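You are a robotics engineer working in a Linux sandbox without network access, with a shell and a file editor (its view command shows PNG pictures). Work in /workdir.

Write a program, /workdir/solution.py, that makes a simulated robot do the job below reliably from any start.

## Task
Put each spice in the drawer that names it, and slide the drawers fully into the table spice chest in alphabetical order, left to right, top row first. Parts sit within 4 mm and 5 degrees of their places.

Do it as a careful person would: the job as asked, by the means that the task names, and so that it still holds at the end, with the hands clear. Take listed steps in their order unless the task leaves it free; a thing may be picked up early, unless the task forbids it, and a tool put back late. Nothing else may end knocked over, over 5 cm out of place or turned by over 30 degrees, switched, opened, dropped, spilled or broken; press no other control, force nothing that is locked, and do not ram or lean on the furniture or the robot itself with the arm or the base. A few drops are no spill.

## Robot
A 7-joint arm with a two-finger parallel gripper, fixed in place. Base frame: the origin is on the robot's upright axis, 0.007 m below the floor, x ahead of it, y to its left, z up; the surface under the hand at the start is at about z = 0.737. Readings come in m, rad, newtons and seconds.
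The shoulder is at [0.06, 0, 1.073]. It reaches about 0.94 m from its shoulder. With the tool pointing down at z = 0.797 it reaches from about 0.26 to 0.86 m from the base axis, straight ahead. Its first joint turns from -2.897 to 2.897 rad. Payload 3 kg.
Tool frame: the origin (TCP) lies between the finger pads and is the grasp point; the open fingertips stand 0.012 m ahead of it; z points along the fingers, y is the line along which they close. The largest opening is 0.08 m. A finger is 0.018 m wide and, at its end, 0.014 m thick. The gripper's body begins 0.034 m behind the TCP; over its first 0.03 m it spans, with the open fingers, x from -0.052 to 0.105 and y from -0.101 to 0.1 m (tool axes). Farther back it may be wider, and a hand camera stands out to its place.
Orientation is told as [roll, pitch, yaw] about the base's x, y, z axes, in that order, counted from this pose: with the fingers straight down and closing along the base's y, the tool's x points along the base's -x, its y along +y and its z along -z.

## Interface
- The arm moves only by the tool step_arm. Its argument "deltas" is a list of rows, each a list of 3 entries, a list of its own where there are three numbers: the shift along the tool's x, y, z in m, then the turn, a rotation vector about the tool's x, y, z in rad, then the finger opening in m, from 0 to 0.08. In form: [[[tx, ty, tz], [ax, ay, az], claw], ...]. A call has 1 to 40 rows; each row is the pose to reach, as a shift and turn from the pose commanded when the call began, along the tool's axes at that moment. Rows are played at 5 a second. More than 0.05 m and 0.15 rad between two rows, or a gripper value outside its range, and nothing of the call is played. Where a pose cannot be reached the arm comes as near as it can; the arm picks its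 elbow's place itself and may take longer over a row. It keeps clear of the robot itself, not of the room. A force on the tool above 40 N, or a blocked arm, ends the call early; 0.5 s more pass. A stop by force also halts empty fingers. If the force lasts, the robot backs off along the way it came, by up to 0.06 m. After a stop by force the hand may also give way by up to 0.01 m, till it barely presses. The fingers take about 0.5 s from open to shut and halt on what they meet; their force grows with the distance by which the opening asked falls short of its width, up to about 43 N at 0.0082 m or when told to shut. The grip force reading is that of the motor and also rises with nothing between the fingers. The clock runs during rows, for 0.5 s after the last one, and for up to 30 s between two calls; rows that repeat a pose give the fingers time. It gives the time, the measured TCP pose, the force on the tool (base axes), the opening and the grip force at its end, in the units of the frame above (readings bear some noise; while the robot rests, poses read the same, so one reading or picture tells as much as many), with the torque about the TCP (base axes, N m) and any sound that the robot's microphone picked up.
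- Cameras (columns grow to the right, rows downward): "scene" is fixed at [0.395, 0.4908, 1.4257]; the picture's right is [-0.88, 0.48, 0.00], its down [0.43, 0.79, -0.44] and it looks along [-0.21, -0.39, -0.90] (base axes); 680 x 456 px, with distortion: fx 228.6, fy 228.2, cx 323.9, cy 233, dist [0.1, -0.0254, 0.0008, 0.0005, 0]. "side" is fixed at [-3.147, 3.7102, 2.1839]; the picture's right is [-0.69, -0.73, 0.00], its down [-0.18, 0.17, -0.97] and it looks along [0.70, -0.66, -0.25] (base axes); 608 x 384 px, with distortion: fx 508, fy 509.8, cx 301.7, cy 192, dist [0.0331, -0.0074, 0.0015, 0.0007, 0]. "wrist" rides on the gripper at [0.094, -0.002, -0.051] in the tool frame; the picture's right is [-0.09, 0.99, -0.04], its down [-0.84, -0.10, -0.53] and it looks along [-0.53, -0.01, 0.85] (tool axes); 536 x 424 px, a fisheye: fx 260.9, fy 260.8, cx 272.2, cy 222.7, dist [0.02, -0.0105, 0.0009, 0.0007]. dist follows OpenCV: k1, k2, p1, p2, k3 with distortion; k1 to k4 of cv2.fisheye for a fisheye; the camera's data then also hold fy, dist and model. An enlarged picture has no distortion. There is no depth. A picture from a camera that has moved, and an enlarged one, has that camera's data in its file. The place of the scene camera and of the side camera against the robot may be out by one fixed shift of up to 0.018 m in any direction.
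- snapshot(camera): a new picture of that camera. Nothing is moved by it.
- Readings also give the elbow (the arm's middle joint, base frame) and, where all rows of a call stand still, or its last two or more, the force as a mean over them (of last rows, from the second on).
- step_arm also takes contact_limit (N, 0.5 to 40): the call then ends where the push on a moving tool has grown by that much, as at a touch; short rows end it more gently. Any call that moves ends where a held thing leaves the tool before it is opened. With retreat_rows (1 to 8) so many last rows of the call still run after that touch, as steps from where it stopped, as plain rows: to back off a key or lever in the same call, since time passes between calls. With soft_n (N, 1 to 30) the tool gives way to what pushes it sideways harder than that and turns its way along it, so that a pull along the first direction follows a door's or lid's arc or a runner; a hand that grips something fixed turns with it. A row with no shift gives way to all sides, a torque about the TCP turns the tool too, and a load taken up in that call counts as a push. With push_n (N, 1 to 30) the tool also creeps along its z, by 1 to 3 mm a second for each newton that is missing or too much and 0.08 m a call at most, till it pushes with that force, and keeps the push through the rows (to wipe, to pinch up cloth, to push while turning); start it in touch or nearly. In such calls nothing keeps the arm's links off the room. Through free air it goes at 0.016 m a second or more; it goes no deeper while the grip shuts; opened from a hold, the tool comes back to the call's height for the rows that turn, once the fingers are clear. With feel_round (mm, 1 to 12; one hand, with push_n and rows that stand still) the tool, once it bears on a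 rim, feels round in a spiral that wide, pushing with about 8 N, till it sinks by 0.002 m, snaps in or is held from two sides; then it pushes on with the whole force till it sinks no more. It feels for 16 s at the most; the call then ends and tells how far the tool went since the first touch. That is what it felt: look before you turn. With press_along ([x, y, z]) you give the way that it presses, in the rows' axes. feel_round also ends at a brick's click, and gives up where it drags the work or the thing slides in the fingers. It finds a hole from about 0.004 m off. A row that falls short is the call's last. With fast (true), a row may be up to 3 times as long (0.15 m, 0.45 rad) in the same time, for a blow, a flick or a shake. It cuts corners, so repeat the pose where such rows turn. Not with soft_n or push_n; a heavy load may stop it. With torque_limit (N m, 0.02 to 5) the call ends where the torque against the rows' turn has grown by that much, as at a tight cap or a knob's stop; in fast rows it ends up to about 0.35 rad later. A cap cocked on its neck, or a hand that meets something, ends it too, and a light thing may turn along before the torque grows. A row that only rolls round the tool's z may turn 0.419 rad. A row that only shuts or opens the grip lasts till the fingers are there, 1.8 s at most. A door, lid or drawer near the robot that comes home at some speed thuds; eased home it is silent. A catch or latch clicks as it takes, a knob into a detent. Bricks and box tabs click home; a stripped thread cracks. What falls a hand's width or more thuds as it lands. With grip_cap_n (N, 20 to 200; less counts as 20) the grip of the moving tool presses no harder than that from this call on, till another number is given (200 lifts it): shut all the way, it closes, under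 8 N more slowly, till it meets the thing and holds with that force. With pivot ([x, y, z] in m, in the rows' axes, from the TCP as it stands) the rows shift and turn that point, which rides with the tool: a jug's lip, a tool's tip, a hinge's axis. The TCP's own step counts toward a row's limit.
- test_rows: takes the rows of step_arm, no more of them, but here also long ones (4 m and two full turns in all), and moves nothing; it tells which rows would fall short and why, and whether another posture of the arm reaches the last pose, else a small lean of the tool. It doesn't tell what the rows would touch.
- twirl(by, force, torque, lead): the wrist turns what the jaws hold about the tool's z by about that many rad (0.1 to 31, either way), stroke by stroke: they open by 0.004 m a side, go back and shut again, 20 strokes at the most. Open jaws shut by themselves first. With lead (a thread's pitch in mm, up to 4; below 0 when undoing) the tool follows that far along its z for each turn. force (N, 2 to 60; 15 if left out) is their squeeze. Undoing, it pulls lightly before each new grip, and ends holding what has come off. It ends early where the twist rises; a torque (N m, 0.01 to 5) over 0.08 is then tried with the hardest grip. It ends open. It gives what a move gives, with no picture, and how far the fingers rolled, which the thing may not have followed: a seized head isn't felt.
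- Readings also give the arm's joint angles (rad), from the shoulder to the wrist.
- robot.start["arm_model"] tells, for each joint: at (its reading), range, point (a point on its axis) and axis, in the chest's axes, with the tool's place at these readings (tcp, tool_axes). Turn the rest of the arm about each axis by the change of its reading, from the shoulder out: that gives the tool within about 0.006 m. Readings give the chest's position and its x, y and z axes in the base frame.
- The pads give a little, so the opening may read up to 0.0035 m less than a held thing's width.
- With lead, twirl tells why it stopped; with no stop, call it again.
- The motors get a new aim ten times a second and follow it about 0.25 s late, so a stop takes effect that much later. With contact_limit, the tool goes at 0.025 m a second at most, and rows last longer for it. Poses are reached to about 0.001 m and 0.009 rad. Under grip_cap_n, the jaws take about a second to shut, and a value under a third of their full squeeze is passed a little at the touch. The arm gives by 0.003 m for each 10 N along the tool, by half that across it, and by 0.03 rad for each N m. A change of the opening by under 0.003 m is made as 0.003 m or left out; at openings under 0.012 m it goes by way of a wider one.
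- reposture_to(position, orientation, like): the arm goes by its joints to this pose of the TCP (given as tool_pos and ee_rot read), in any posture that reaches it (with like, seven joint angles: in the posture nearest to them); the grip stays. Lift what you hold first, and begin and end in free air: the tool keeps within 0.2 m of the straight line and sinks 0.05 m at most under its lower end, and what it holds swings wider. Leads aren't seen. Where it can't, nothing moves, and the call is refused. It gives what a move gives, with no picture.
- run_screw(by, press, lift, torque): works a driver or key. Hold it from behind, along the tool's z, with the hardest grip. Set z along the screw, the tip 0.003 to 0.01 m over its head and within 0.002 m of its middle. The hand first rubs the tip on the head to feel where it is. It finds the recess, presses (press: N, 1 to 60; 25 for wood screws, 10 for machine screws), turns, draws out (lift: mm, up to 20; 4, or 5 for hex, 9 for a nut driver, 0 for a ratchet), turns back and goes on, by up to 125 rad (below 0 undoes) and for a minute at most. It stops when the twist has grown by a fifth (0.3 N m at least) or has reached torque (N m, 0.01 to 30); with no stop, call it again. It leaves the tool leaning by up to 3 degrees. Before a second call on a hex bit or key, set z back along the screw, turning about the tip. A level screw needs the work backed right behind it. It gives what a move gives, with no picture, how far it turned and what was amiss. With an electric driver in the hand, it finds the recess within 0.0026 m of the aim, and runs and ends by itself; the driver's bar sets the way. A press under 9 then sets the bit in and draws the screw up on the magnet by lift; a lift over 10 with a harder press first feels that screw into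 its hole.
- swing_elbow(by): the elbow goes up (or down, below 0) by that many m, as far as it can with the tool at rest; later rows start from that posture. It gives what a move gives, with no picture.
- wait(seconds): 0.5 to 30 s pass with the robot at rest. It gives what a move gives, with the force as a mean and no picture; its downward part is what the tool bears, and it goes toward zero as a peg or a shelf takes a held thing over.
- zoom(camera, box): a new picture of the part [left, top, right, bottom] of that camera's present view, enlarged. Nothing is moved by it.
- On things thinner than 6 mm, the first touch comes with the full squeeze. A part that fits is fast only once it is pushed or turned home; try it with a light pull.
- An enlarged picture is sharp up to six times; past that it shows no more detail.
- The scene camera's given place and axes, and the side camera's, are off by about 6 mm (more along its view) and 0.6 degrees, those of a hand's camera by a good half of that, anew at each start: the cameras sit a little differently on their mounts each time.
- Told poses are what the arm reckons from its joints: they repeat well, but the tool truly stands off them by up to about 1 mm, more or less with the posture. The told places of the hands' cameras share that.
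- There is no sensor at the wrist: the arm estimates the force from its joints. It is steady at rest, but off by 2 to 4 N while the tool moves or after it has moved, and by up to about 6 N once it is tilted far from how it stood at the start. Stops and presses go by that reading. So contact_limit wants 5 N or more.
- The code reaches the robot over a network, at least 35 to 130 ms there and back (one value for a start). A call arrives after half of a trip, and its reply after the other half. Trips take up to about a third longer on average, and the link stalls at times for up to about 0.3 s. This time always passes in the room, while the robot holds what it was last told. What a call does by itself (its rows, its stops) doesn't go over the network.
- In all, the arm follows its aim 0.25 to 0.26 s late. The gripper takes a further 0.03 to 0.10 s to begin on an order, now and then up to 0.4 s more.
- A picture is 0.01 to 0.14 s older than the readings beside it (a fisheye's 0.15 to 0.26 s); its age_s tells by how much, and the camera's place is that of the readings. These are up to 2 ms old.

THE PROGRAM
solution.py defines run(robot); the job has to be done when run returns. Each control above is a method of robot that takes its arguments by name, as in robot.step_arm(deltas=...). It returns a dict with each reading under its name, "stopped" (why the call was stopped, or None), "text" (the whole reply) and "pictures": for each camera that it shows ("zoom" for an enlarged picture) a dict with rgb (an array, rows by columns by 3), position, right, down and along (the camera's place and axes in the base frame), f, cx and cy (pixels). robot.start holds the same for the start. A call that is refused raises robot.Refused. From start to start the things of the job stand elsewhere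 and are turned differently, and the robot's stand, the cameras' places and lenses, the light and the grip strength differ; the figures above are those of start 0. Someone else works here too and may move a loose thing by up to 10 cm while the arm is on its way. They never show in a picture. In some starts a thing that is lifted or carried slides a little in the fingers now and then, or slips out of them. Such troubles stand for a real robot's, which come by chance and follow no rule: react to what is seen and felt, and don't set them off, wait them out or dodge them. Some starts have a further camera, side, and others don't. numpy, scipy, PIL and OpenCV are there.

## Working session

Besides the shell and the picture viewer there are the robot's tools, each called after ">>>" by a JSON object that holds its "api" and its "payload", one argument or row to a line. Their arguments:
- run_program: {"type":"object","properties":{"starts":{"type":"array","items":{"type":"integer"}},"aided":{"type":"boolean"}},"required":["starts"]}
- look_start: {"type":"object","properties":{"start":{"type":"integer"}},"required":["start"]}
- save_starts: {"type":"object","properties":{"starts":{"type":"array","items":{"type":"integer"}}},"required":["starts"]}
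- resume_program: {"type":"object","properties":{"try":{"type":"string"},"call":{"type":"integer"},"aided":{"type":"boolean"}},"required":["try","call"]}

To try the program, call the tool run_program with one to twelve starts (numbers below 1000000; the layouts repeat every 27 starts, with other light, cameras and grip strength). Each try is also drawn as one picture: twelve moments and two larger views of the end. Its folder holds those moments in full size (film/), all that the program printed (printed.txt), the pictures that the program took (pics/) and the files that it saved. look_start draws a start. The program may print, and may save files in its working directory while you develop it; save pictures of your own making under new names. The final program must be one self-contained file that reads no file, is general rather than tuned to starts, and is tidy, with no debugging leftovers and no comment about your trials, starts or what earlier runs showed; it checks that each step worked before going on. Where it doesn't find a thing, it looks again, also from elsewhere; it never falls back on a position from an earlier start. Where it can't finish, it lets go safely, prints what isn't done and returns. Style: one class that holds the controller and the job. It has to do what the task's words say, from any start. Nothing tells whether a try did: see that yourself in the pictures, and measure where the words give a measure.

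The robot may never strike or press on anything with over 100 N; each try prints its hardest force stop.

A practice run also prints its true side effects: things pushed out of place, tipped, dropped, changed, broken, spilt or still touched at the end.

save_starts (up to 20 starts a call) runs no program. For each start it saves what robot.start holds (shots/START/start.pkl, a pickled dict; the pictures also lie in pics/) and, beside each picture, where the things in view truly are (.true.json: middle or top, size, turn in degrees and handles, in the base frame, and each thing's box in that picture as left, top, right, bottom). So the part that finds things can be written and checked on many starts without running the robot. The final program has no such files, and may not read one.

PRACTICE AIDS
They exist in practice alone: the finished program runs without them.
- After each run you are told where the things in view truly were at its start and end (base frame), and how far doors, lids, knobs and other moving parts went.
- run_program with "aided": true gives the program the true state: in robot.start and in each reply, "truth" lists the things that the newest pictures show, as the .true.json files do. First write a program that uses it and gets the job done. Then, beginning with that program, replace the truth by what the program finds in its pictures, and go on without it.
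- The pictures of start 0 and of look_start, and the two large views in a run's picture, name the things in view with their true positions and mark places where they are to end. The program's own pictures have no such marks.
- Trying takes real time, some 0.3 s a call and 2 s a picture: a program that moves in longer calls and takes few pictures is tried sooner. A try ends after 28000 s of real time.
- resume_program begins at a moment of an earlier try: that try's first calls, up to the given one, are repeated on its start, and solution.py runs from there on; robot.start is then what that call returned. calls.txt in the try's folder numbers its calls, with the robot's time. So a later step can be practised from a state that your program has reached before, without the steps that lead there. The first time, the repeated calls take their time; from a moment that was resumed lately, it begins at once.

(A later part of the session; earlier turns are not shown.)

```bash
cd /workdir && for s in 40 41 45 46 47 48; do echo == $s; grep -B3 -m2 "SETBACK it slipped" runs/029_start$s/log.txt | cut -c1-170; done; grep -h -E " (grip|release) [a-z]+  " runs/029*/log.txt | cut -d']' -f1 | cut -d' ' -f2- | paste -sd'|' | fold -w 230
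```

```text
== 40
97 hover chilli  0.7536 err[ 0.3 -2.9  2.5] yaw0.7 tilt5.3/4 age0 
101   ! step_arm stopped in row 2: the held thing left the tool 0.0139 [] [-0.2  1.9  0.8] [ 0.23  1.26  0.43  1.03 -0.49  0.7  -0.05]
101 grip chilli  [0.0139, 0.0168, 0.0147, 33.0] err[ 0.3 -2.9  2.5] yaw0.7 tilt5.3/4 age0 
102 SETBACK it slipped out of the fingers
== 41
94 fill chilli  cost0.9+1.7 lean0.00 q7 -1.2 r0.76 w17 out0 err[ 0.6 -4.4  2.4] yaw0.6 tilt0.0/9 age0 
97 hover chilli  0.8066 err[ 0.5 -4.   2.8] yaw0.6 tilt4.7/9 age0 
101 grip chilli  [0.0138, 0.0169, 0.0148, 35.6] err[ 0.5 -4.   2.8] yaw-1.4 tilt4.7/9 age0 
102 SETBACK it slipped out of the fingers
== 45
166 hover ginger  0.762 err[ 1.   1.4 -0.4] yaw-0.3 tilt3.9/0 age0 
171   ! step_arm stopped in row 2: the held thing left the tool 0.0237 [] [-0.3 -0.9  1.4] [ 0.55  1.38  0.76  0.88 -0.84  1.12 -1.07]
171 grip ginger  [0.0237, 0.0291, 0.0239, 40.9] err[-0.4  1.2 -0.3] yaw0.7 tilt3.9/0 age0 
172 SETBACK it slipped out of the fingers
--
387 hover ginger  0.7213 err[1.5 0.5 0.9] yaw46.1 tilt172.9/180 age0 
392   ! step_arm stopped in row 2: the held thing left the tool 0.0237 [] [ 0.6 -0.6  0.4] [ 0.09  0.36  0.17  2.81  0.05 -0.08 -0.91]
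392 grip ginger  [0.0237, 0.0291, 0.0239, 42.2] err[0.6 0.9 0.9] yaw46.1 tilt172.9/180 age0 
393 SETBACK it slipped out of the fingers
== 46
101 hover chilli  0.8195 err[ 0.6 -3.7  3.3] yaw-0.1 tilt4.2/9 age0 
105   ! step_arm stopped in row 2: the held thing left the tool 0.0144 [] [-0.6 -2.5  0.9] [ 0.47  1.03 -0.02  1.32  0.02  0.79 -0.46]
105 grip chilli  [0.0144, 0.0176, 0.0155, 34.6] err[-0.1 -4.3  3.3] yaw-1.1 tilt4.2/9 age0 
106 SETBACK it slipped out of the fingers
== 47
188 fill garlic  cost0.6+1.7 lean0.00 q7 -1.1 r0.74 w29 out0 err[-0.4 -0.7 -0.4] yaw55.6 tilt0.0/0 age17 
191 hover garlic  0.6542 err[-0.9  0.   0.7] yaw55.3 tilt0.4/0 age20 
194 grip garlic  [0.0298, 0.0291, 0.0301, 4.6] err[-0.9  0.   0.7] yaw55.3 tilt0.4/0 age23 
195 SETBACK it slipped out of the fingers
== 48
97 hover chilli  0.7695 err[ 0.4 -4.1 -0.1] yaw-0.1 tilt0.9/9 age0 
101   ! step_arm stopped in row 2: the held thing left the tool 0.0139 [] [ 0.5 -1.1  3. ] [ 0.51  1.2  -0.14  0.99  0.16  0.97  1.19]
101 grip chilli  [0.0139, 0.0169, 0.0148, 30.4] err[ 0.4 -4.1 -0.1] yaw-0.1 tilt0.9/9 age0 
102 SETBACK it slipped out of the fingers
--
279 hover chilli  0.7894 err[-0.6 -4.   0.4] yaw-89.0 tilt10.8/90 age0 
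283   ! step_arm stopped in row 2: the held thing left the tool 0.0139 [] [2.2 0.3 2.6] [ 0.74  0.47  0.12  2.54 -0.35  0.16 -0.79]
283 grip chilli  [0.0139, 0.0168, 0.0147, 30.3] err[-0.6 -4.   0.4] yaw-88.0 tilt10.8/90 age0 
284 SETBACK it slipped out of the fingers
grip chilli  [0.0139, 0.0168, 0.0147, 33.0|grip chilli  [0.0145, 0.0169, 0.0117, 13.7|release chilli  [0.0145, 13.9|grip cinnamon  [0.0521, 0.0557, 0.0505, 10.6|release cinnamon  [0.0521, 10.2|grip garlic  [0.0284, 0.0289, 0.0268,
 9.7|release garlic  [0.0281, 9.7|grip ginger  [0.0234, 0.0294, 0.0211, 8.5|release ginger  [0.0234, 8.4|grip nutmeg  [0.0172, 0.0192, 0.014, 17.8|release nutmeg  [0.0172, 17.5|grip turmeric  [0.0132, 0.0224, 0.011, 9.5|release tu
rmeric  [0.0132, 10.3|grip chilli  [0.0138, 0.0169, 0.0148, 35.6|grip chilli  [0.0144, 0.0169, 0.0117, 14.9|release chilli  [0.0144, 14.6|grip cinnamon  [0.0189, 0.0197, 0.0176, 6.8|release cinnamon  [0.0189, 7.2|grip garlic  [0.0
285, 0.0287, 0.0266, 12.2|release garlic  [0.0285, 12.3|grip ginger  [0.0228, 0.0312, 0.0198, 16.5|release ginger  [0.0228, 16.7|grip nutmeg  [0.018, 0.0193, 0.0172, 4.8|release nutmeg  [0.018, 5.1|grip turmeric  [0.0138, 0.0146, 
0.0125, 6.0|release turmeric  [0.0138, 6.0|grip chilli  [0.0159, 0.018, 0.0159, 10.5|release chilli  [0.0159, 10.1|grip cinnamon  [0.0198, 0.0209, 0.0188, 10.1|release cinnamon  [0.0198, 9.8|grip garlic  [0.0304, 0.0309, 0.0288, 1
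3.9|release garlic  [0.0302, 13.7|grip ginger  [0.0237, 0.0291, 0.0239, 40.9|grip ginger  [0.0237, 0.0291, 0.0239, 42.2|grip nutmeg  [0.0198, 0.0211, 0.019, 4.8|release nutmeg  [0.0198, 6.3|grip turmeric  [0.0127, 0.0227, 0.0144, 
32.8|grip turmeric  [0.0494, 0.0514, 0.0462, 21.5|release turmeric  [0.0494, 21.6|grip chilli  [0.0144, 0.0176, 0.0155, 34.6|grip chilli  [0.0197, 0.0199, 0.0178, 7.7|grip chilli  [0.0461, 0.0551, 0.0437, 9.9|grip cinnamon  [0.019
7, 0.0205, 0.0184, 6.0|release cinnamon  [0.0197, 6.1|grip garlic  [0.03, 0.03, 0.0279, 7.8|release garlic  [0.03, 8.0|grip ginger  [0.0235, 0.0309, 0.0195, 18.0|release ginger  [0.0235, 17.9|grip nutmeg  [0.0235, 0.0253, 0.0201, 
15.2|release nutmeg  [0.0235, 15.0|grip turmeric  [0.0144, 0.0153, 0.0132, 4.6|release turmeric  [0.0144, 3.8|grip chilli  [0.0149, 0.0171, 0.0119, 11.7|release chilli  [0.0149, 11.8|grip cinnamon  [0.0195, 0.0197, 0.0176, 5.9|rel
ease cinnamon  [0.0195, 5.1|grip garlic  [0.0298, 0.0291, 0.0301, 4.6|grip ginger  [0.0378, 0.0409, 0.0357, 9.7|grip ginger  [0.0229, 0.0277, 0.0194, 13.0|release ginger  [0.0229, 12.4|grip nutmeg  [0.018, 0.0195, 0.0143, 11.8|rel
ease nutmeg  [0.018, 12.3|grip turmeric  [0.0139, 0.0149, 0.0128, 6.2|release turmeric  [0.0139, 6.2|grip chilli  [0.0139, 0.0169, 0.0148, 30.4|grip chilli  [0.0139, 0.0168, 0.0147, 30.3|grip chilli  [0.0139, 0.0169, 0.0148, 29.9|
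grip chilli  [0.0139, 0.0169, 0.0148, 30.7|grip chilli  [0.0139, 0.0169, 0.0148, 30.5|grip cinnamon  [0.0189, 0.0197, 0.0176, 7.0|release cinnamon  [0.0189, 6.9|grip garlic  [0.0285, 0.0286, 0.0265, 10.3|release garlic  [0.0285, 9
.8|grip ginger  [0.0238, 0.0274, 0.0222, 9.0|release ginger  [0.0238, 8.6|grip nutmeg  [0.0175, 0.0192, 0.014, 15.9|release nutmeg  [0.0175, 16.4|grip turmeric  [0.013, 0.0147, 0.0095, 18.8|release turmeric  [0.013, 18.2|grip chil
li  [0.0154, 0.0178, 0.0126, 12.3|release chilli  [0.0154, 12.2|grip cinnamon  [0.0201, 0.0208, 0.0187, 5.1|release cinnamon  [0.0201, 5.0|grip garlic  [0.0303, 0.0302, 0.0281, 8.2|release garlic  [0.0303, 8.6|grip ginger  [0.0496
, 0.0502, 0.0481, 5.2|release ginger  [0.0496, 5.0|grip nutmeg  [0.0191, 0.0203, 0.0182, 5.1|release nutmeg  [0.0191, 4.3|grip turmeric  [0.0139, 0.0154, 0.0102, 13.3|release turmeric  [0.0139, 14.0
```

```bash
cd /workdir && grep -n " cinnamon  " runs/029_start41/log.txt | cut -c1-100 | head; cat > solution.py <<'EOF'
def run(robot):
    Z=[0,0,0]
    for w in (21,20.5,20,19.7,19.4,19.1,18.8,18.5,18.2,17.8,17.4,17,16.5):
        robot.step_arm(deltas=[[Z,Z,.032]]*2,grip_cap_n=20)
        r0=robot.step_arm(deltas=[[Z,Z,(w+3.1)/1000]]*2,grip_cap_n=20)
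        R=[r0,robot.step_arm(deltas=[[Z,Z,w/1000]]*2,grip_cap_n=20),robot.wait(seconds=.5),robot.step_arm(deltas=[[Z,Z,w/1000]]*2),robot.wait(seconds=1)]
        print(w,[(round(r['opening']*1000,1),r['gripper_force'])+(('S',) if r['stopped'] else ()) for r in R])
EOF
```

```text
4:81 spice cinnamon  0.8941 err[-0.1  0.3  0.4] yaw0.3 tilt0.0/0 age0 
21:139 fill cinnamon  cost1.9+2.2 lean0.16 q7 -1.7 r0.52 w20 out0 err[-0.1  0.1  0.4] yaw0.3 tilt0.0
22:142 hover cinnamon  0.8909 err[-0.3  0.6  1.1] yaw0.2 tilt1.9/0 age0 
23:146 grip cinnamon  [0.0189, 0.0197, 0.0176, 6.8] err[-0.3  0.6  1.1] yaw0.2 tilt1.9/0 age0 
25:152 release cinnamon  [0.0189, 7.2] err[ 0.1  2.8 40.8] yaw0.3 tilt1.9/0 age0 
```

>>> {"api": "resume_program", "payload": {
  "try": "029_start41",
  "call": 146
}}

```text
start 41: the program ran to its end; ended at 296 s after 78 calls; force stops 0; side effects: sc cinnamon is still touched; picture: runs/030_start41/film.png
truly, at the start (base frame, m): chilli spice drawer middle [0.488, -0.154, 0.751], turned -95.0 degrees; dried chilli middle [0.738, 0.333, 0.75], turned -174.0 degrees; cinnamon spice drawer middle [0.571, -0.063, 0.751], turned -150.0 degrees; cinnamon bundle middle [0.516, -0.253, 0.743], turned 147.0 degrees; garlic spice drawer middle [0.74, 0.531, 0.751], turned -99.0 degrees; small garlic bulb middle [0.46, 0.047, 0.746], turned -132.0 degrees; ginger spice drawer middle [0.704, -0.35, 0.751], turned 157.0 degrees; ginger root middle [0.744, 0.257, 0.751], turned 58.0 degrees; nutmeg spice drawer middle [0.582, 0.256, 0.751], turned 83.0 degrees; large nutmeg middle [0.553, 0.178, 0.743], turned -13.0 degrees; turmeric spice drawer middle [0.4, 0.311, 0.751], turned -56.0 degrees; turmeric finger middle [0.777, -0.169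, 0.741], turned -104.0 degrees; table spice chest middle [0.697, 0.092, 0.793], turned -127.0 degrees; beech spice board middle [0.695, -0.165, 0.739], turned 80.0 degrees
truly, at the end (base frame, m): chilli spice drawer middle [0.488, -0.154, 0.751], turned -95.0 degrees; cinnamon spice drawer middle [0.571, -0.063, 0.751], turned -150.0 degrees; cinnamon bundle middle [0.516, -0.253, 0.743], turned 147.0 degrees; garlic spice drawer middle [0.74, 0.531, 0.751], turned -99.0 degrees; small garlic bulb middle [0.46, 0.047, 0.746], turned -132.0 degrees; ginger spice drawer middle [0.704, -0.35, 0.751], turned 157.0 degrees; ginger root middle [0.744, 0.257, 0.751], turned 58.0 degrees; nutmeg spice drawer middle [0.582, 0.256, 0.751], turned 83.0 degrees; large nutmeg middle [0.553, 0.178, 0.743], turned -13.0 degrees; turmeric spice drawer middle [0.4, 0.311, 0.751], turned -56.0 degrees; turmeric finger middle [0.777, -0.169, 0.741], turned -104.0 degrees; beech spice board middle [0.695, -0.165, 0.739], turned 80.0 degrees; table spice chest middle [0.697, 0.092, 0.793], turned -127.0 degrees
21 [(23.7, 0.0), (20.7, 0.0), (20.7, 0.0), (20.7, 0.0), (20.7, 0.1)]
20.5 [(23.7, 0.1), (20.7, 0.0), (20.7, 0.0), (20.7, 0.1), (20.7, 0.2)]
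20 [(22.8, 0.1), (20.1, 1.0), (20.1, 1.5), (20.1, 0.6), (20.1, 1.5)]
19.7 [(23.1, 0.2), (18.9, 6.0), (18.9, 5.6), (18.9, 6.2), (18.9, 6.6)]
19.4 [(22.8, 0.0), (19.5, 2.6), (19.5, 2.4), (19.5, 2.7), (19.5, 2.4)]
19.1 [(22.5, 0.0), (19.5, 3.4), (19.5, 3.5), (19.5, 3.3), (19.5, 2.9)]
18.8 [(21.6, 0.1), (19.5, 3.5), (19.5, 3.9), (19.5, 4.0), (19.5, 4.0)]
18.5 [(21.3, 0.0), (19.5, 3.9), (19.5, 3.4), (19.5, 3.9), (19.5, 3.9)]
18.2 [(22.5, 0.1), (15.3, 31.9, 'S'), (18.6, 0.0), (18.6, 0.0), (18.6, 0.0)]
17.8 [(20.4, 0.1), (17.7, 0.9), (17.7, 0.6), (17.7, 1.3), (17.7, 1.2)]
17.4 [(19.8, 0.0), (17.4, 1.6, 'S'), (17.4, 1.7), (17.4, 2.6), (17.4, 1.7)]
17 [(21.6, 0.1), (17.4, 3.0), (17.4, 3.2), (17.4, 2.9), (17.4, 3.5)]
16.5 [(19.2, 0.1), (17.4, 3.5), (17.4, 3.6), (17.4, 3.2), (17.4, 3.3)]
```

```bash
cd /workdir && cat > solution.py <<'EOF'
def run(robot):
    Z=[0,0,0]
    for cap in (20,200):
      for a,w,n in [(17.9,14.8,2),(17.9,14.8,1),(17.9,14.8,5),(30,14.8,2),(20,14.8,2)]+[(20,w,2) for w in (16.4,16,15.6,15.2,14.4,14,13.6,13.2,12.8,12.4,11.5,10)]:
        robot.step_arm(deltas=[[Z,Z,.034]]*2,grip_cap_n=cap)
        r0=robot.step_arm(deltas=[[Z,Z,a/1000]]*2)
        R=[r0,robot.step_arm(deltas=[[Z,Z,w/1000]]*n),robot.wait(seconds=.5),robot.step_arm(deltas=[[Z,Z,w/1000]]*2),robot.wait(seconds=1)]
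        print(cap,a,w,n,round(R[1]['time']-r0['time'],1),*[f"{r['opening']*1000:.1f}/{r['gripper_force']}"+'S'*bool(r['stopped']) for r in R])
EOF
```

```text
(no output)
```

>>> {"api": "resume_program", "payload": {
  "try": "029_start48",
  "call": 99
}}

```text
start 48: the program ran to its end; ended at 396 s after 204 calls; force stops 0; side effects: sc chilli is still touched; picture: runs/031_start48/film.png
truly, at the start (base frame, m): chilli spice drawer middle [0.405, 0.274, 0.747], turned 66.0 degrees; dried chilli middle [0.769, 0.317, 0.748], turned -137.0 degrees; cinnamon spice drawer middle [0.49, 0.089, 0.747], turned 99.0 degrees; cinnamon bundle middle [0.613, -0.28, 0.74], turned 95.0 degrees; garlic spice drawer middle [0.495, -0.167, 0.747], turned -23.0 degrees; small garlic bulb middle [0.498, -0.317, 0.743], turned 146.0 degrees; ginger spice drawer middle [0.678, -0.388, 0.747], turned -87.0 degrees; ginger root middle [0.826, 0.422, 0.738], turned 104.0 degrees; nutmeg spice drawer middle [0.513, 0.544, 0.747], turned 1.0 degrees; large nutmeg middle [0.644, 0.508, 0.74], turned -56.0 degrees; turmeric spice drawer middle [0.614, 0.211, 0.747], turned 106.0 degrees; turmeric finger middle [0.804, -0.215, 0.738], turned -7.0 degrees; table spice chest middle [0.695, 0.075, 0.79], turned -137.0 degrees; beech spice board middle [0.716, -0.177, 0.736], turned 96.0 degrees
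truly, at the end (base frame, m): chilli spice drawer middle [0.405, 0.274, 0.747], turned 66.0 degrees; dried chilli middle [0.77, 0.317, 0.748], turned -137.0 degrees; cinnamon spice drawer middle [0.49, 0.089, 0.747], turned 99.0 degrees; cinnamon bundle middle [0.613, -0.28, 0.74], turned 95.0 degrees; garlic spice drawer middle [0.495, -0.167, 0.747], turned -23.0 degrees; small garlic bulb middle [0.498, -0.317, 0.743], turned 146.0 degrees; ginger spice drawer middle [0.678, -0.388, 0.747], turned -87.0 degrees; ginger root middle [0.826, 0.422, 0.738], turned 104.0 degrees; nutmeg spice drawer middle [0.513, 0.544, 0.747], turned 1.0 degrees; turmeric spice drawer middle [0.614, 0.211, 0.747], turned 106.0 degrees; turmeric finger middle [0.804, -0.215, 0.738], turned -7.0 degrees; oak spice board middle [0.774, 0.328, 0.736], turned -60.0 degrees; table spice chest middle [0.695, 0.075, 0.79], turned -137.0 degrees
20 17.9 14.8 2 1.1 18.1/0.1 13.9/30.4S 13.9/30.5 13.9/30.0 13.9/30.3
20 17.9 14.8 1 1.2 18.0/0.0 13.9/30.1S 13.9/30.5 13.9/30.1 13.9/30.6
20 17.9 14.8 5 1.1 18.0/0.0 13.9/30.3S 13.9/29.9 13.9/30.5 13.9/30.0
20 30 14.8 2 1.7 30.0/0.0 13.9/30.2S 13.9/30.2 13.9/30.6 13.9/30.3
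20 20 14.8 2 1.1 19.3/0.1 15.4/3.6 15.4/3.5 15.4/3.0 15.4/3.1
20 20 16.4 2 1.0 19.3/0.1 16.3/0.1 16.3/0.0 16.3/0.1 16.3/0.0
20 20 16 2 1.2 20.3/0.0 16.2/0.0 16.2/0.1 16.2/0.1 16.2/0.0
20 20 15.6 2 1.0 19.9/0.0 15.9/0.0 15.9/0.0 15.9/0.1 15.9/0.1
20 20 15.2 2 1.2 19.8/0.0 15.4/2.1 15.4/1.8 15.4/1.9 15.4/2.0
20 20 14.4 2 1.5 21.5/0.0 15.3/4.0 15.3/4.5 15.3/4.0 15.3/3.9
20 20 14 2 1.2 19.6/0.2 15.1/5.3 15.1/5.0 15.1/4.6 15.1/4.6
20 20 13.6 2 1.2 19.3/0.1 15.1/6.2 15.1/5.8 15.1/6.3 15.1/6.0
20 20 13.2 2 1.4 20.1/0.1 14.9/8.5 14.9/8.7 14.9/9.0 14.9/9.0
20 20 12.8 2 1.0 18.9/0.0 14.9/11.2 14.9/11.4 14.9/11.3 14.9/10.9
20 20 12.4 2 1.4 18.9/0.1 14.7/11.5 14.7/11.1 14.7/11.4 14.7/11.6
20 20 11.5 2 1.9 19.5/0.0 14.4/15.7 14.4/15.4 14.4/16.0 14.4/15.6
20 20 10 2 1.4 19.6/0.0 14.3/17.5 14.3/18.0 14.3/17.7 14.3/18.1
200 17.9 14.8 2 1.0 18.3/0.2 15.4/3.7 15.4/3.4 15.4/3.3 15.4/3.3
200 17.9 14.8 1 1.3 18.4/0.1 15.4/3.2 15.4/3.5 15.4/3.6 15.4/2.8
200 17.9 14.8 5 1.6 17.4/0.0 15.4/2.9 15.4/3.3 15.4/3.0 15.4/3.3
200 30 14.8 2 1.1 30.4/0.0 15.4/3.6 15.4/3.1 15.4/2.8 15.4/3.3
200 20 14.8 2 1.0 20.4/0.1 15.4/3.7 15.4/2.8 15.4/3.0 15.4/2.7
200 20 16.4 2 1.2 20.4/0.1 16.3/0.1 16.3/0.1 16.3/0.1 16.3/0.1
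200 20 16 2 1.0 20.4/0.1 16.3/0.1 16.3/0.0 16.3/0.0 16.3/0.0
200 20 15.6 2 0.9 20.4/0.2 15.8/0.7 15.8/1.4 15.8/0.9 15.8/1.3
200 20 15.2 2 1.2 19.6/0.1 15.4/2.9 15.4/2.4 15.4/2.0 15.4/2.8
200 20 14.4 2 1.7 19.5/0.0 19.5/0.2S 15.4/3.7 15.4/3.5 15.4/3.3
200 20 14 2 1.5 20.4/0.1 15.1/5.9 15.1/6.7 15.1/6.7 15.1/6.6
200 20 13.6 2 1.2 20.1/0.1 15.1/6.6 15.1/5.9 15.1/6.6 15.1/6.5
200 20 13.2 2 1.2 20.1/0.1 14.9/9.3 14.9/8.7 14.9/8.1 14.9/8.0
200 20 12.8 2 1.6 19.9/0.0 14.9/11.3 14.9/10.6 14.9/10.7 14.9/10.4
200 20 12.4 2 1.1 19.8/0.0 14.9/11.2 14.9/11.0 14.9/11.1 14.9/11.1
200 20 11.5 2 1.4 19.8/0.1 14.5/14.7 14.5/14.7 14.5/14.6 14.5/14.4
200 20 10 2 1.9 19.6/0.0 14.3/18.4 14.3/18.8 14.3/18.3 14.3/17.9
```

```bash
cd /workdir && cat > solution.py <<'EOF'
import numpy as np
def run(robot):
    Z=[0,0,0]; rng=np.random.default_rng(0)
    T=[(17.9,14.8),(30,14.8),(20,14.8)]+[(round(rng.uniform(18,26),1),round(rng.uniform(14,15.6),1)) for _ in range(30)]
    for a,w in T:
      out=[]
      for cap in (200,20):
        robot.step_arm(deltas=[[Z,Z,.034]]*2,grip_cap_n=cap)
        r0=robot.step_arm(deltas=[[Z,Z,a/1000]]*2)
        R=[r0,robot.step_arm(deltas=[[Z,Z,w/1000]]*2),robot.wait(seconds=.5)]
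        out+=[f'| {cap}']+[f"{r['opening']*1000:.1f}/{r['gripper_force']}"+'S'*bool(r['stopped']) for r in R[1:]]
      print(a,w,*out)
EOF
```

```text
(no output)
```

>>> {"api": "resume_program", "payload": {
  "try": "029_start48",
  "call": 99
}}

```text
start 48: the program ran to its end; ended at 474 s after 264 calls; force stops 0; side effects: sc chilli is still touched; picture: runs/032_start48/film.png
truly, at the start (base frame, m): chilli spice drawer middle [0.405, 0.274, 0.747], turned 66.0 degrees; dried chilli middle [0.769, 0.317, 0.748], turned -137.0 degrees; cinnamon spice drawer middle [0.49, 0.089, 0.747], turned 99.0 degrees; cinnamon bundle middle [0.613, -0.28, 0.74], turned 95.0 degrees; garlic spice drawer middle [0.495, -0.167, 0.747], turned -23.0 degrees; small garlic bulb middle [0.498, -0.317, 0.743], turned 146.0 degrees; ginger spice drawer middle [0.678, -0.388, 0.747], turned -87.0 degrees; ginger root middle [0.826, 0.422, 0.738], turned 104.0 degrees; nutmeg spice drawer middle [0.513, 0.544, 0.747], turned 1.0 degrees; large nutmeg middle [0.644, 0.508, 0.74], turned -56.0 degrees; turmeric spice drawer middle [0.614, 0.211, 0.747], turned 106.0 degrees; turmeric finger middle [0.804, -0.215, 0.738], turned -7.0 degrees; table spice chest middle [0.695, 0.075, 0.79], turned -137.0 degrees; beech spice board middle [0.716, -0.177, 0.736], turned 96.0 degrees
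truly, at the end (base frame, m): chilli spice drawer middle [0.405, 0.274, 0.747], turned 66.0 degrees; dried chilli middle [0.77, 0.316, 0.748], turned -137.0 degrees; cinnamon spice drawer middle [0.49, 0.089, 0.747], turned 99.0 degrees; cinnamon bundle middle [0.613, -0.28, 0.74], turned 95.0 degrees; garlic spice drawer middle [0.495, -0.167, 0.747], turned -23.0 degrees; small garlic bulb middle [0.498, -0.317, 0.743], turned 146.0 degrees; ginger spice drawer middle [0.678, -0.388, 0.747], turned -87.0 degrees; ginger root middle [0.826, 0.422, 0.738], turned 104.0 degrees; nutmeg spice drawer middle [0.513, 0.544, 0.747], turned 1.0 degrees; turmeric spice drawer middle [0.614, 0.211, 0.747], turned 106.0 degrees; turmeric finger middle [0.804, -0.215, 0.738], turned -7.0 degrees; oak spice board middle [0.774, 0.328, 0.736], turned -60.0 degrees; table spice chest middle [0.695, 0.075, 0.79], turned -137.0 degrees
17.9 14.8 | 200 13.9/30.5S 13.9/30.6 | 20 13.9/29.9S 13.9/30.1
30 14.8 | 200 13.9/30.2S 13.9/30.7 | 20 13.9/30.4S 13.9/30.0
20 14.8 | 200 13.9/29.8S 13.9/30.3 | 20 13.9/30.8S 13.9/30.4
23.1 14.4 | 200 15.3/4.3 15.3/4.2 | 20 15.4/3.6 15.4/3.8
18.3 14.0 | 200 15.1/7.1 15.1/6.5 | 20 15.1/6.5 15.1/6.3
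24.5 15.5 | 200 15.6/1.4 15.6/1.4 | 20 15.6/1.6 15.6/1.8
22.9 15.2 | 200 15.0/7.1 15.0/6.8 | 20 15.3/3.9S 15.3/4.2
22.3 15.5 | 200 15.8/0.7 15.8/0.6 | 20 16.6/0.1 16.6/0.0
24.5 14.0 | 200 15.3/5.0 15.3/4.5 | 20 15.1/7.0 15.1/6.7
24.9 14.1 | 200 15.1/6.3 15.1/6.5 | 20 15.1/7.2 15.1/6.3
23.8 14.3 | 200 15.4/4.1 15.4/3.7 | 20 15.3/4.4 15.3/4.0
24.9 14.9 | 200 13.9/30.0S 13.9/30.2 | 20 13.9/30.7S 13.9/30.3
20.4 14.7 | 200 13.9/30.8S 13.9/31.3 | 20 16.1/0.0 16.1/0.2
18.2 14.2 | 200 15.3/4.1 15.3/4.1 | 20 15.3/4.1 15.3/4.4
23.4 15.0 | 200 13.9/29.5S 13.9/29.1 | 20 15.6/1.9 15.6/2.2
22.9 14.6 | 200 13.9/31.5S 13.9/31.0 | 20 15.3/4.0 15.3/3.8
26.0 15.6 | 200 15.8/1.0 15.8/0.7 | 20 15.8/0.5 15.8/0.1
23.5 15.0 | 200 15.4/2.0 15.4/2.5 | 20 15.4/2.4 15.4/2.5
23.5 14.6 | 200 15.4/2.8 15.4/3.5 | 20 14.7/30.0 13.9/30.7
19.1 15.2 | 200 15.6/1.4 15.6/2.2 | 20 15.8/0.2 15.8/1.3
22.2 14.5 | 200 13.9/30.5S 13.9/31.3 | 20 15.1/6.0 15.1/5.9
21.9 15.4 | 200 15.6/1.7 15.6/1.0 | 20 15.8/0.3 15.8/0.4
25.5 14.6 | 200 13.9/30.5S 13.9/30.4 | 20 15.4/4.2 15.4/3.5
22.6 14.5 | 200 15.4/3.2 15.4/3.1 | 20 15.3/3.8S 15.3/3.9
22.8 14.5 | 200 15.4/3.6 15.4/3.6 | 20 15.4/3.1 15.4/3.2
21.1 15.4 | 200 15.8/0.6 15.8/0.2 | 20 15.8/0.1 15.8/0.0
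19.8 15.0 | 200 15.4/1.9 15.4/2.2 | 20 15.4/2.9 15.4/2.6
18.7 15.3 | 200 15.8/1.3 15.8/0.5 | 20 15.8/0.6 15.8/0.3
24.3 14.4 | 200 13.9/31.1S 13.9/30.8 | 20 13.9/31.5S 13.9/30.8
25.0 14.1 | 200 15.3/4.3 15.3/4.1 | 20 15.1/6.2 15.1/5.8
20.7 14.2 | 200 15.4/3.6 15.4/3.6 | 20 15.3/3.9 15.3/4.4
21.6 15.3 | 200 15.8/1.3 15.8/1.5 | 20 15.8/0.3 15.8/0.3
19.8 14.1 | 200 15.3/4.7 15.3/5.1 | 20 15.1/6.1 15.1/6.7
```

```bash
cd /workdir && cat > solution.py <<'EOF'
import numpy as np
from scipy.spatial.transform import Rotation as R
def run(robot):
    Z=[0,0,0]; r=robot.start
    def cyc(a,W):
        nonlocal r
        out=[]
        for w in W:
            robot.step_arm(deltas=[[Z,Z,a]]*2)
            r=robot.step_arm(deltas=[[Z,Z,w/1000]]*3,grip_cap_n=20); out.append(f"{w}:{r['opening']*1000:.1f}/{r['gripper_force']}"+'S'*bool(r['stopped']))
        print(*out)
    def mv(d,rv,w,n):
        nonlocal r
        M=R.from_euler('xyz',r['ee_rot']).as_matrix()@np.diag([-1,1,-1])
        r=robot.step_arm(deltas=[[(M.T@d*min(k,n)/n).tolist(),(M.T@rv*min(k,n)/n).tolist(),w] for k in range(1,n+2)])
    cyc(.08,[50.7]*10)
    mv([0,0,.02],Z,.0507,4); mv([-.13,-.06,0],Z,.0507,12); mv([0,0,-.0195],Z,.0507,5); mv(Z,Z,.08,2); mv([0,0,.04],Z,.08,4); mv([0.004,0.009,0],[0,0,-1.57],.08,14); mv([0,0,-.04],Z,.06,8)
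    cyc(.044,[15]*20+[15.5]*10)
EOF
```

```text
(no output)
```

>>> {"api": "resume_program", "payload": {
  "try": "023_start40",
  "call": 121
}}

```text
start 40: the program ran to its end; ended at 317 s after 87 calls; force stops 0; side effects: sc cinnamon is still touched; picture: runs/033_start40/film.png
truly, at the start (base frame, m): chilli spice drawer middle [0.508, -0.276, 0.745], turned -23.0 degrees; dried chilli middle [0.764, 0.382, 0.746], turned 131.0 degrees; cinnamon spice drawer middle [0.553, 0.539, 0.745], turned -110.0 degrees; cinnamon bundle middle [0.797, 0.021, 0.736], turned 67.0 degrees; garlic spice drawer middle [0.564, 0.025, 0.745], turned -162.0 degrees; small garlic bulb middle [0.648, -0.29, 0.741], turned -128.0 degrees; ginger spice drawer middle [0.484, 0.135, 0.745], turned -124.0 degrees; ginger root middle [0.597, 0.319, 0.736], turned -58.0 degrees; nutmeg spice drawer middle [0.558, 0.451, 0.745], turned -139.0 degrees; large nutmeg middle [0.49, 0.209, 0.737], turned -66.0 degrees; turmeric spice drawer middle [0.458, -0.051, 0.745], turned -48.0 degrees; turmeric finger middle [0.612, 0.094, 0.735], turned 167.0 degrees
truly, at the end (base frame, m): chilli spice drawer middle [0.508, -0.276, 0.745], turned -23.0 degrees; cinnamon spice drawer middle [0.553, 0.539, 0.745], turned -110.0 degrees; garlic spice drawer middle [0.564, 0.025, 0.745], turned -162.0 degrees; small garlic bulb middle [0.648, -0.29, 0.741], turned -128.0 degrees; ginger spice drawer middle [0.484, 0.135, 0.745], turned -124.0 degrees; ginger root middle [0.597, 0.319, 0.736], turned -58.0 degrees; nutmeg spice drawer middle [0.558, 0.451, 0.745], turned -139.0 degrees; large nutmeg middle [0.49, 0.209, 0.737], turned -66.0 degrees; turmeric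 spice drawer middle [0.458, -0.051, 0.745], turned -48.0 degrees; turmeric finger middle [0.612, 0.094, 0.735], turned 167.0 degrees; beech spice board middle [0.757, -0.105, 0.734], turned -110.0 degrees; table spice chest middle [0.697, 0.151, 0.787], turned -45.0 degrees; oak spice board middle [0.76, 0.388, 0.734], turned -117.0 degrees
50.7:52.5/9.1 50.7:52.5/9.0 50.7:52.5/9.5 50.7:52.5/8.4 50.7:52.5/8.8 50.7:52.5/8.2 50.7:52.5/8.7 50.7:52.5/9.6 50.7:52.5/8.8 50.7:52.5/9.1
15:18.2/17.2 15:18.5/16.7 15:18.5/15.9 15:18.5/16.9 15:18.5/16.4 15:18.5/16.5 15:18.5/16.4 15:18.5/16.2 15:18.2/16.4 15:18.5/16.2 15:18.5/16.4 15:18.5/15.9 15:18.5/16.3 15:18.5/16.8 15:18.2/16.8 15:18.5/16.3 15:18.5/16.7 15:18.5/16.7 15:18.5/16.4 15:18.5/16.0 15.5:18.5/13.2 15.5:18.5/13.7 15.5:18.5/14.4 15.5:18.5/13.5 15.5:18.5/12.9 15.5:18.5/13.9 15.5:18.5/14.1 15.5:18.5/13.9 15.5:18.5/13.4 15.5:18.5/13.8
```

```bash
cd /workdir && grep -E "grip (garlic|nutmeg)  " runs/023_start40/log.txt | cut -c1-60; cat > solution.py <<'EOF'
def run(robot):
    Z=[0,0,0]
    for _ in range(2):
        r=robot.step_arm(deltas=[[Z,Z,0]]*3,grip_cap_n=34); print(r['opening'],r['gripper_force'])
EOF
```

```text
144 grip garlic  [0.0277, 0.0287] err[-0.6  0.2 -0.2] yaw126
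186 grip nutmeg  [0.0172, 0.0192] err[-0.9 -0.2 -0.3] yaw179
```

>>> {"api": "resume_program", "payload": {
  "try": "023_start40",
  "call": 144
}}

```text
start 40: the program ran to its end; ended at 235 s after 2 calls; force stops 0; side effects: sc cinnamon broken; sc garlic is still touched; picture: runs/034_start40/film.png
truly, at the start (base frame, m): chilli spice drawer middle [0.508, -0.276, 0.745], turned -23.0 degrees; dried chilli middle [0.764, 0.382, 0.746], turned 131.0 degrees; cinnamon spice drawer middle [0.553, 0.539, 0.745], turned -110.0 degrees; cinnamon bundle middle [0.797, 0.021, 0.736], turned 67.0 degrees; garlic spice drawer middle [0.564, 0.025, 0.745], turned -162.0 degrees; small garlic bulb middle [0.648, -0.29, 0.741], turned -128.0 degrees; ginger spice drawer middle [0.484, 0.135, 0.745], turned -124.0 degrees; ginger root middle [0.597, 0.319, 0.736], turned -58.0 degrees; nutmeg spice drawer middle [0.558, 0.451, 0.745], turned -139.0 degrees; large nutmeg middle [0.49, 0.209, 0.737], turned -66.0 degrees; turmeric spice drawer middle [0.458, -0.051, 0.745], turned -48.0 degrees; turmeric finger middle [0.612, 0.094, 0.735], turned 167.0 degrees
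truly, at the end (base frame, m): chilli spice drawer middle [0.508, -0.276, 0.745], turned -23.0 degrees; cinnamon spice drawer middle [0.553, 0.539, 0.745], turned -110.0 degrees; cinnamon bundle middle [0.563, 0.545, 0.741], turned 70.0 degrees; garlic spice drawer middle [0.564, 0.025, 0.745], turned -162.0 degrees; small garlic bulb middle [0.648, -0.289, 0.741], turned -127.0 degrees; ginger spice drawer middle [0.484, 0.135, 0.745], turned -124.0 degrees; ginger root middle [0.597, 0.319, 0.736], turned -58.0 degrees; nutmeg spice drawer middle [0.558, 0.451, 0.745], turned -139.0 degrees; large nutmeg middle [0.49, 0.209, 0.737], turned -66.0 degrees; turmeric spice drawer middle [0.458, -0.051, 0.745], turned -48.0 degrees; turmeric finger middle [0.612, 0.094, 0.735], turned 167.0 degrees; beech spice board middle [0.757, -0.105, 0.734], turned -110.0 degrees; table spice chest middle [0.697, 0.151, 0.787], turned -45.0 degrees
0.0271 32.0
0.0271 32.0
```

>>> {"api": "resume_program", "payload": {
  "try": "023_start40",
  "call": 186
}}

```text
start 40: the program ran to its end; ended at 298 s after 2 calls; force stops 0; side effects: sc cinnamon broken; sc nutmeg is still touched; picture: runs/035_start40/film.png
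truly, at the start (base frame, m): chilli spice drawer middle [0.508, -0.276, 0.745], turned -23.0 degrees; dried chilli middle [0.764, 0.382, 0.746], turned 131.0 degrees; cinnamon spice drawer middle [0.553, 0.539, 0.745], turned -110.0 degrees; cinnamon bundle middle [0.797, 0.021, 0.736], turned 67.0 degrees; garlic spice drawer middle [0.564, 0.025, 0.745], turned -162.0 degrees; small garlic bulb middle [0.648, -0.29, 0.741], turned -128.0 degrees; ginger spice drawer middle [0.484, 0.135, 0.745], turned -124.0 degrees; ginger root middle [0.597, 0.319, 0.736], turned -58.0 degrees; nutmeg spice drawer middle [0.558, 0.451, 0.745], turned -139.0 degrees; large nutmeg middle [0.49, 0.209, 0.737], turned -66.0 degrees; turmeric spice drawer middle [0.458, -0.051, 0.745], turned -48.0 degrees; turmeric finger middle [0.612, 0.094, 0.735], turned 167.0 degrees
truly, at the end (base frame, m): chilli spice drawer middle [0.508, -0.276, 0.745], turned -23.0 degrees; cinnamon spice drawer middle [0.553, 0.539, 0.745], turned -110.0 degrees; cinnamon bundle middle [0.563, 0.545, 0.741], turned 70.0 degrees; garlic spice drawer middle [0.564, 0.026, 0.745], turned -162.0 degrees; ginger spice drawer middle [0.484, 0.135, 0.745], turned -124.0 degrees; ginger root middle [0.491, 0.133, 0.739], turned -120.0 degrees; nutmeg spice drawer middle [0.558, 0.451, 0.745], turned -139.0 degrees; large nutmeg middle [0.489, 0.21, 0.737], turned -65.0 degrees; turmeric spice drawer middle [0.458, -0.051, 0.745], turned -48.0 degrees; turmeric finger middle [0.612, 0.094, 0.735], turned 167.0 degrees; table spice chest middle [0.697, 0.151, 0.787], turned -45.0 degrees; oak spice board middle [0.76, 0.388, 0.734], turned -117.0 degrees; beech spice board middle [0.757, -0.105, 0.734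], turned -110.0 degrees
0.0168 33.9
0.0168 33.9
```

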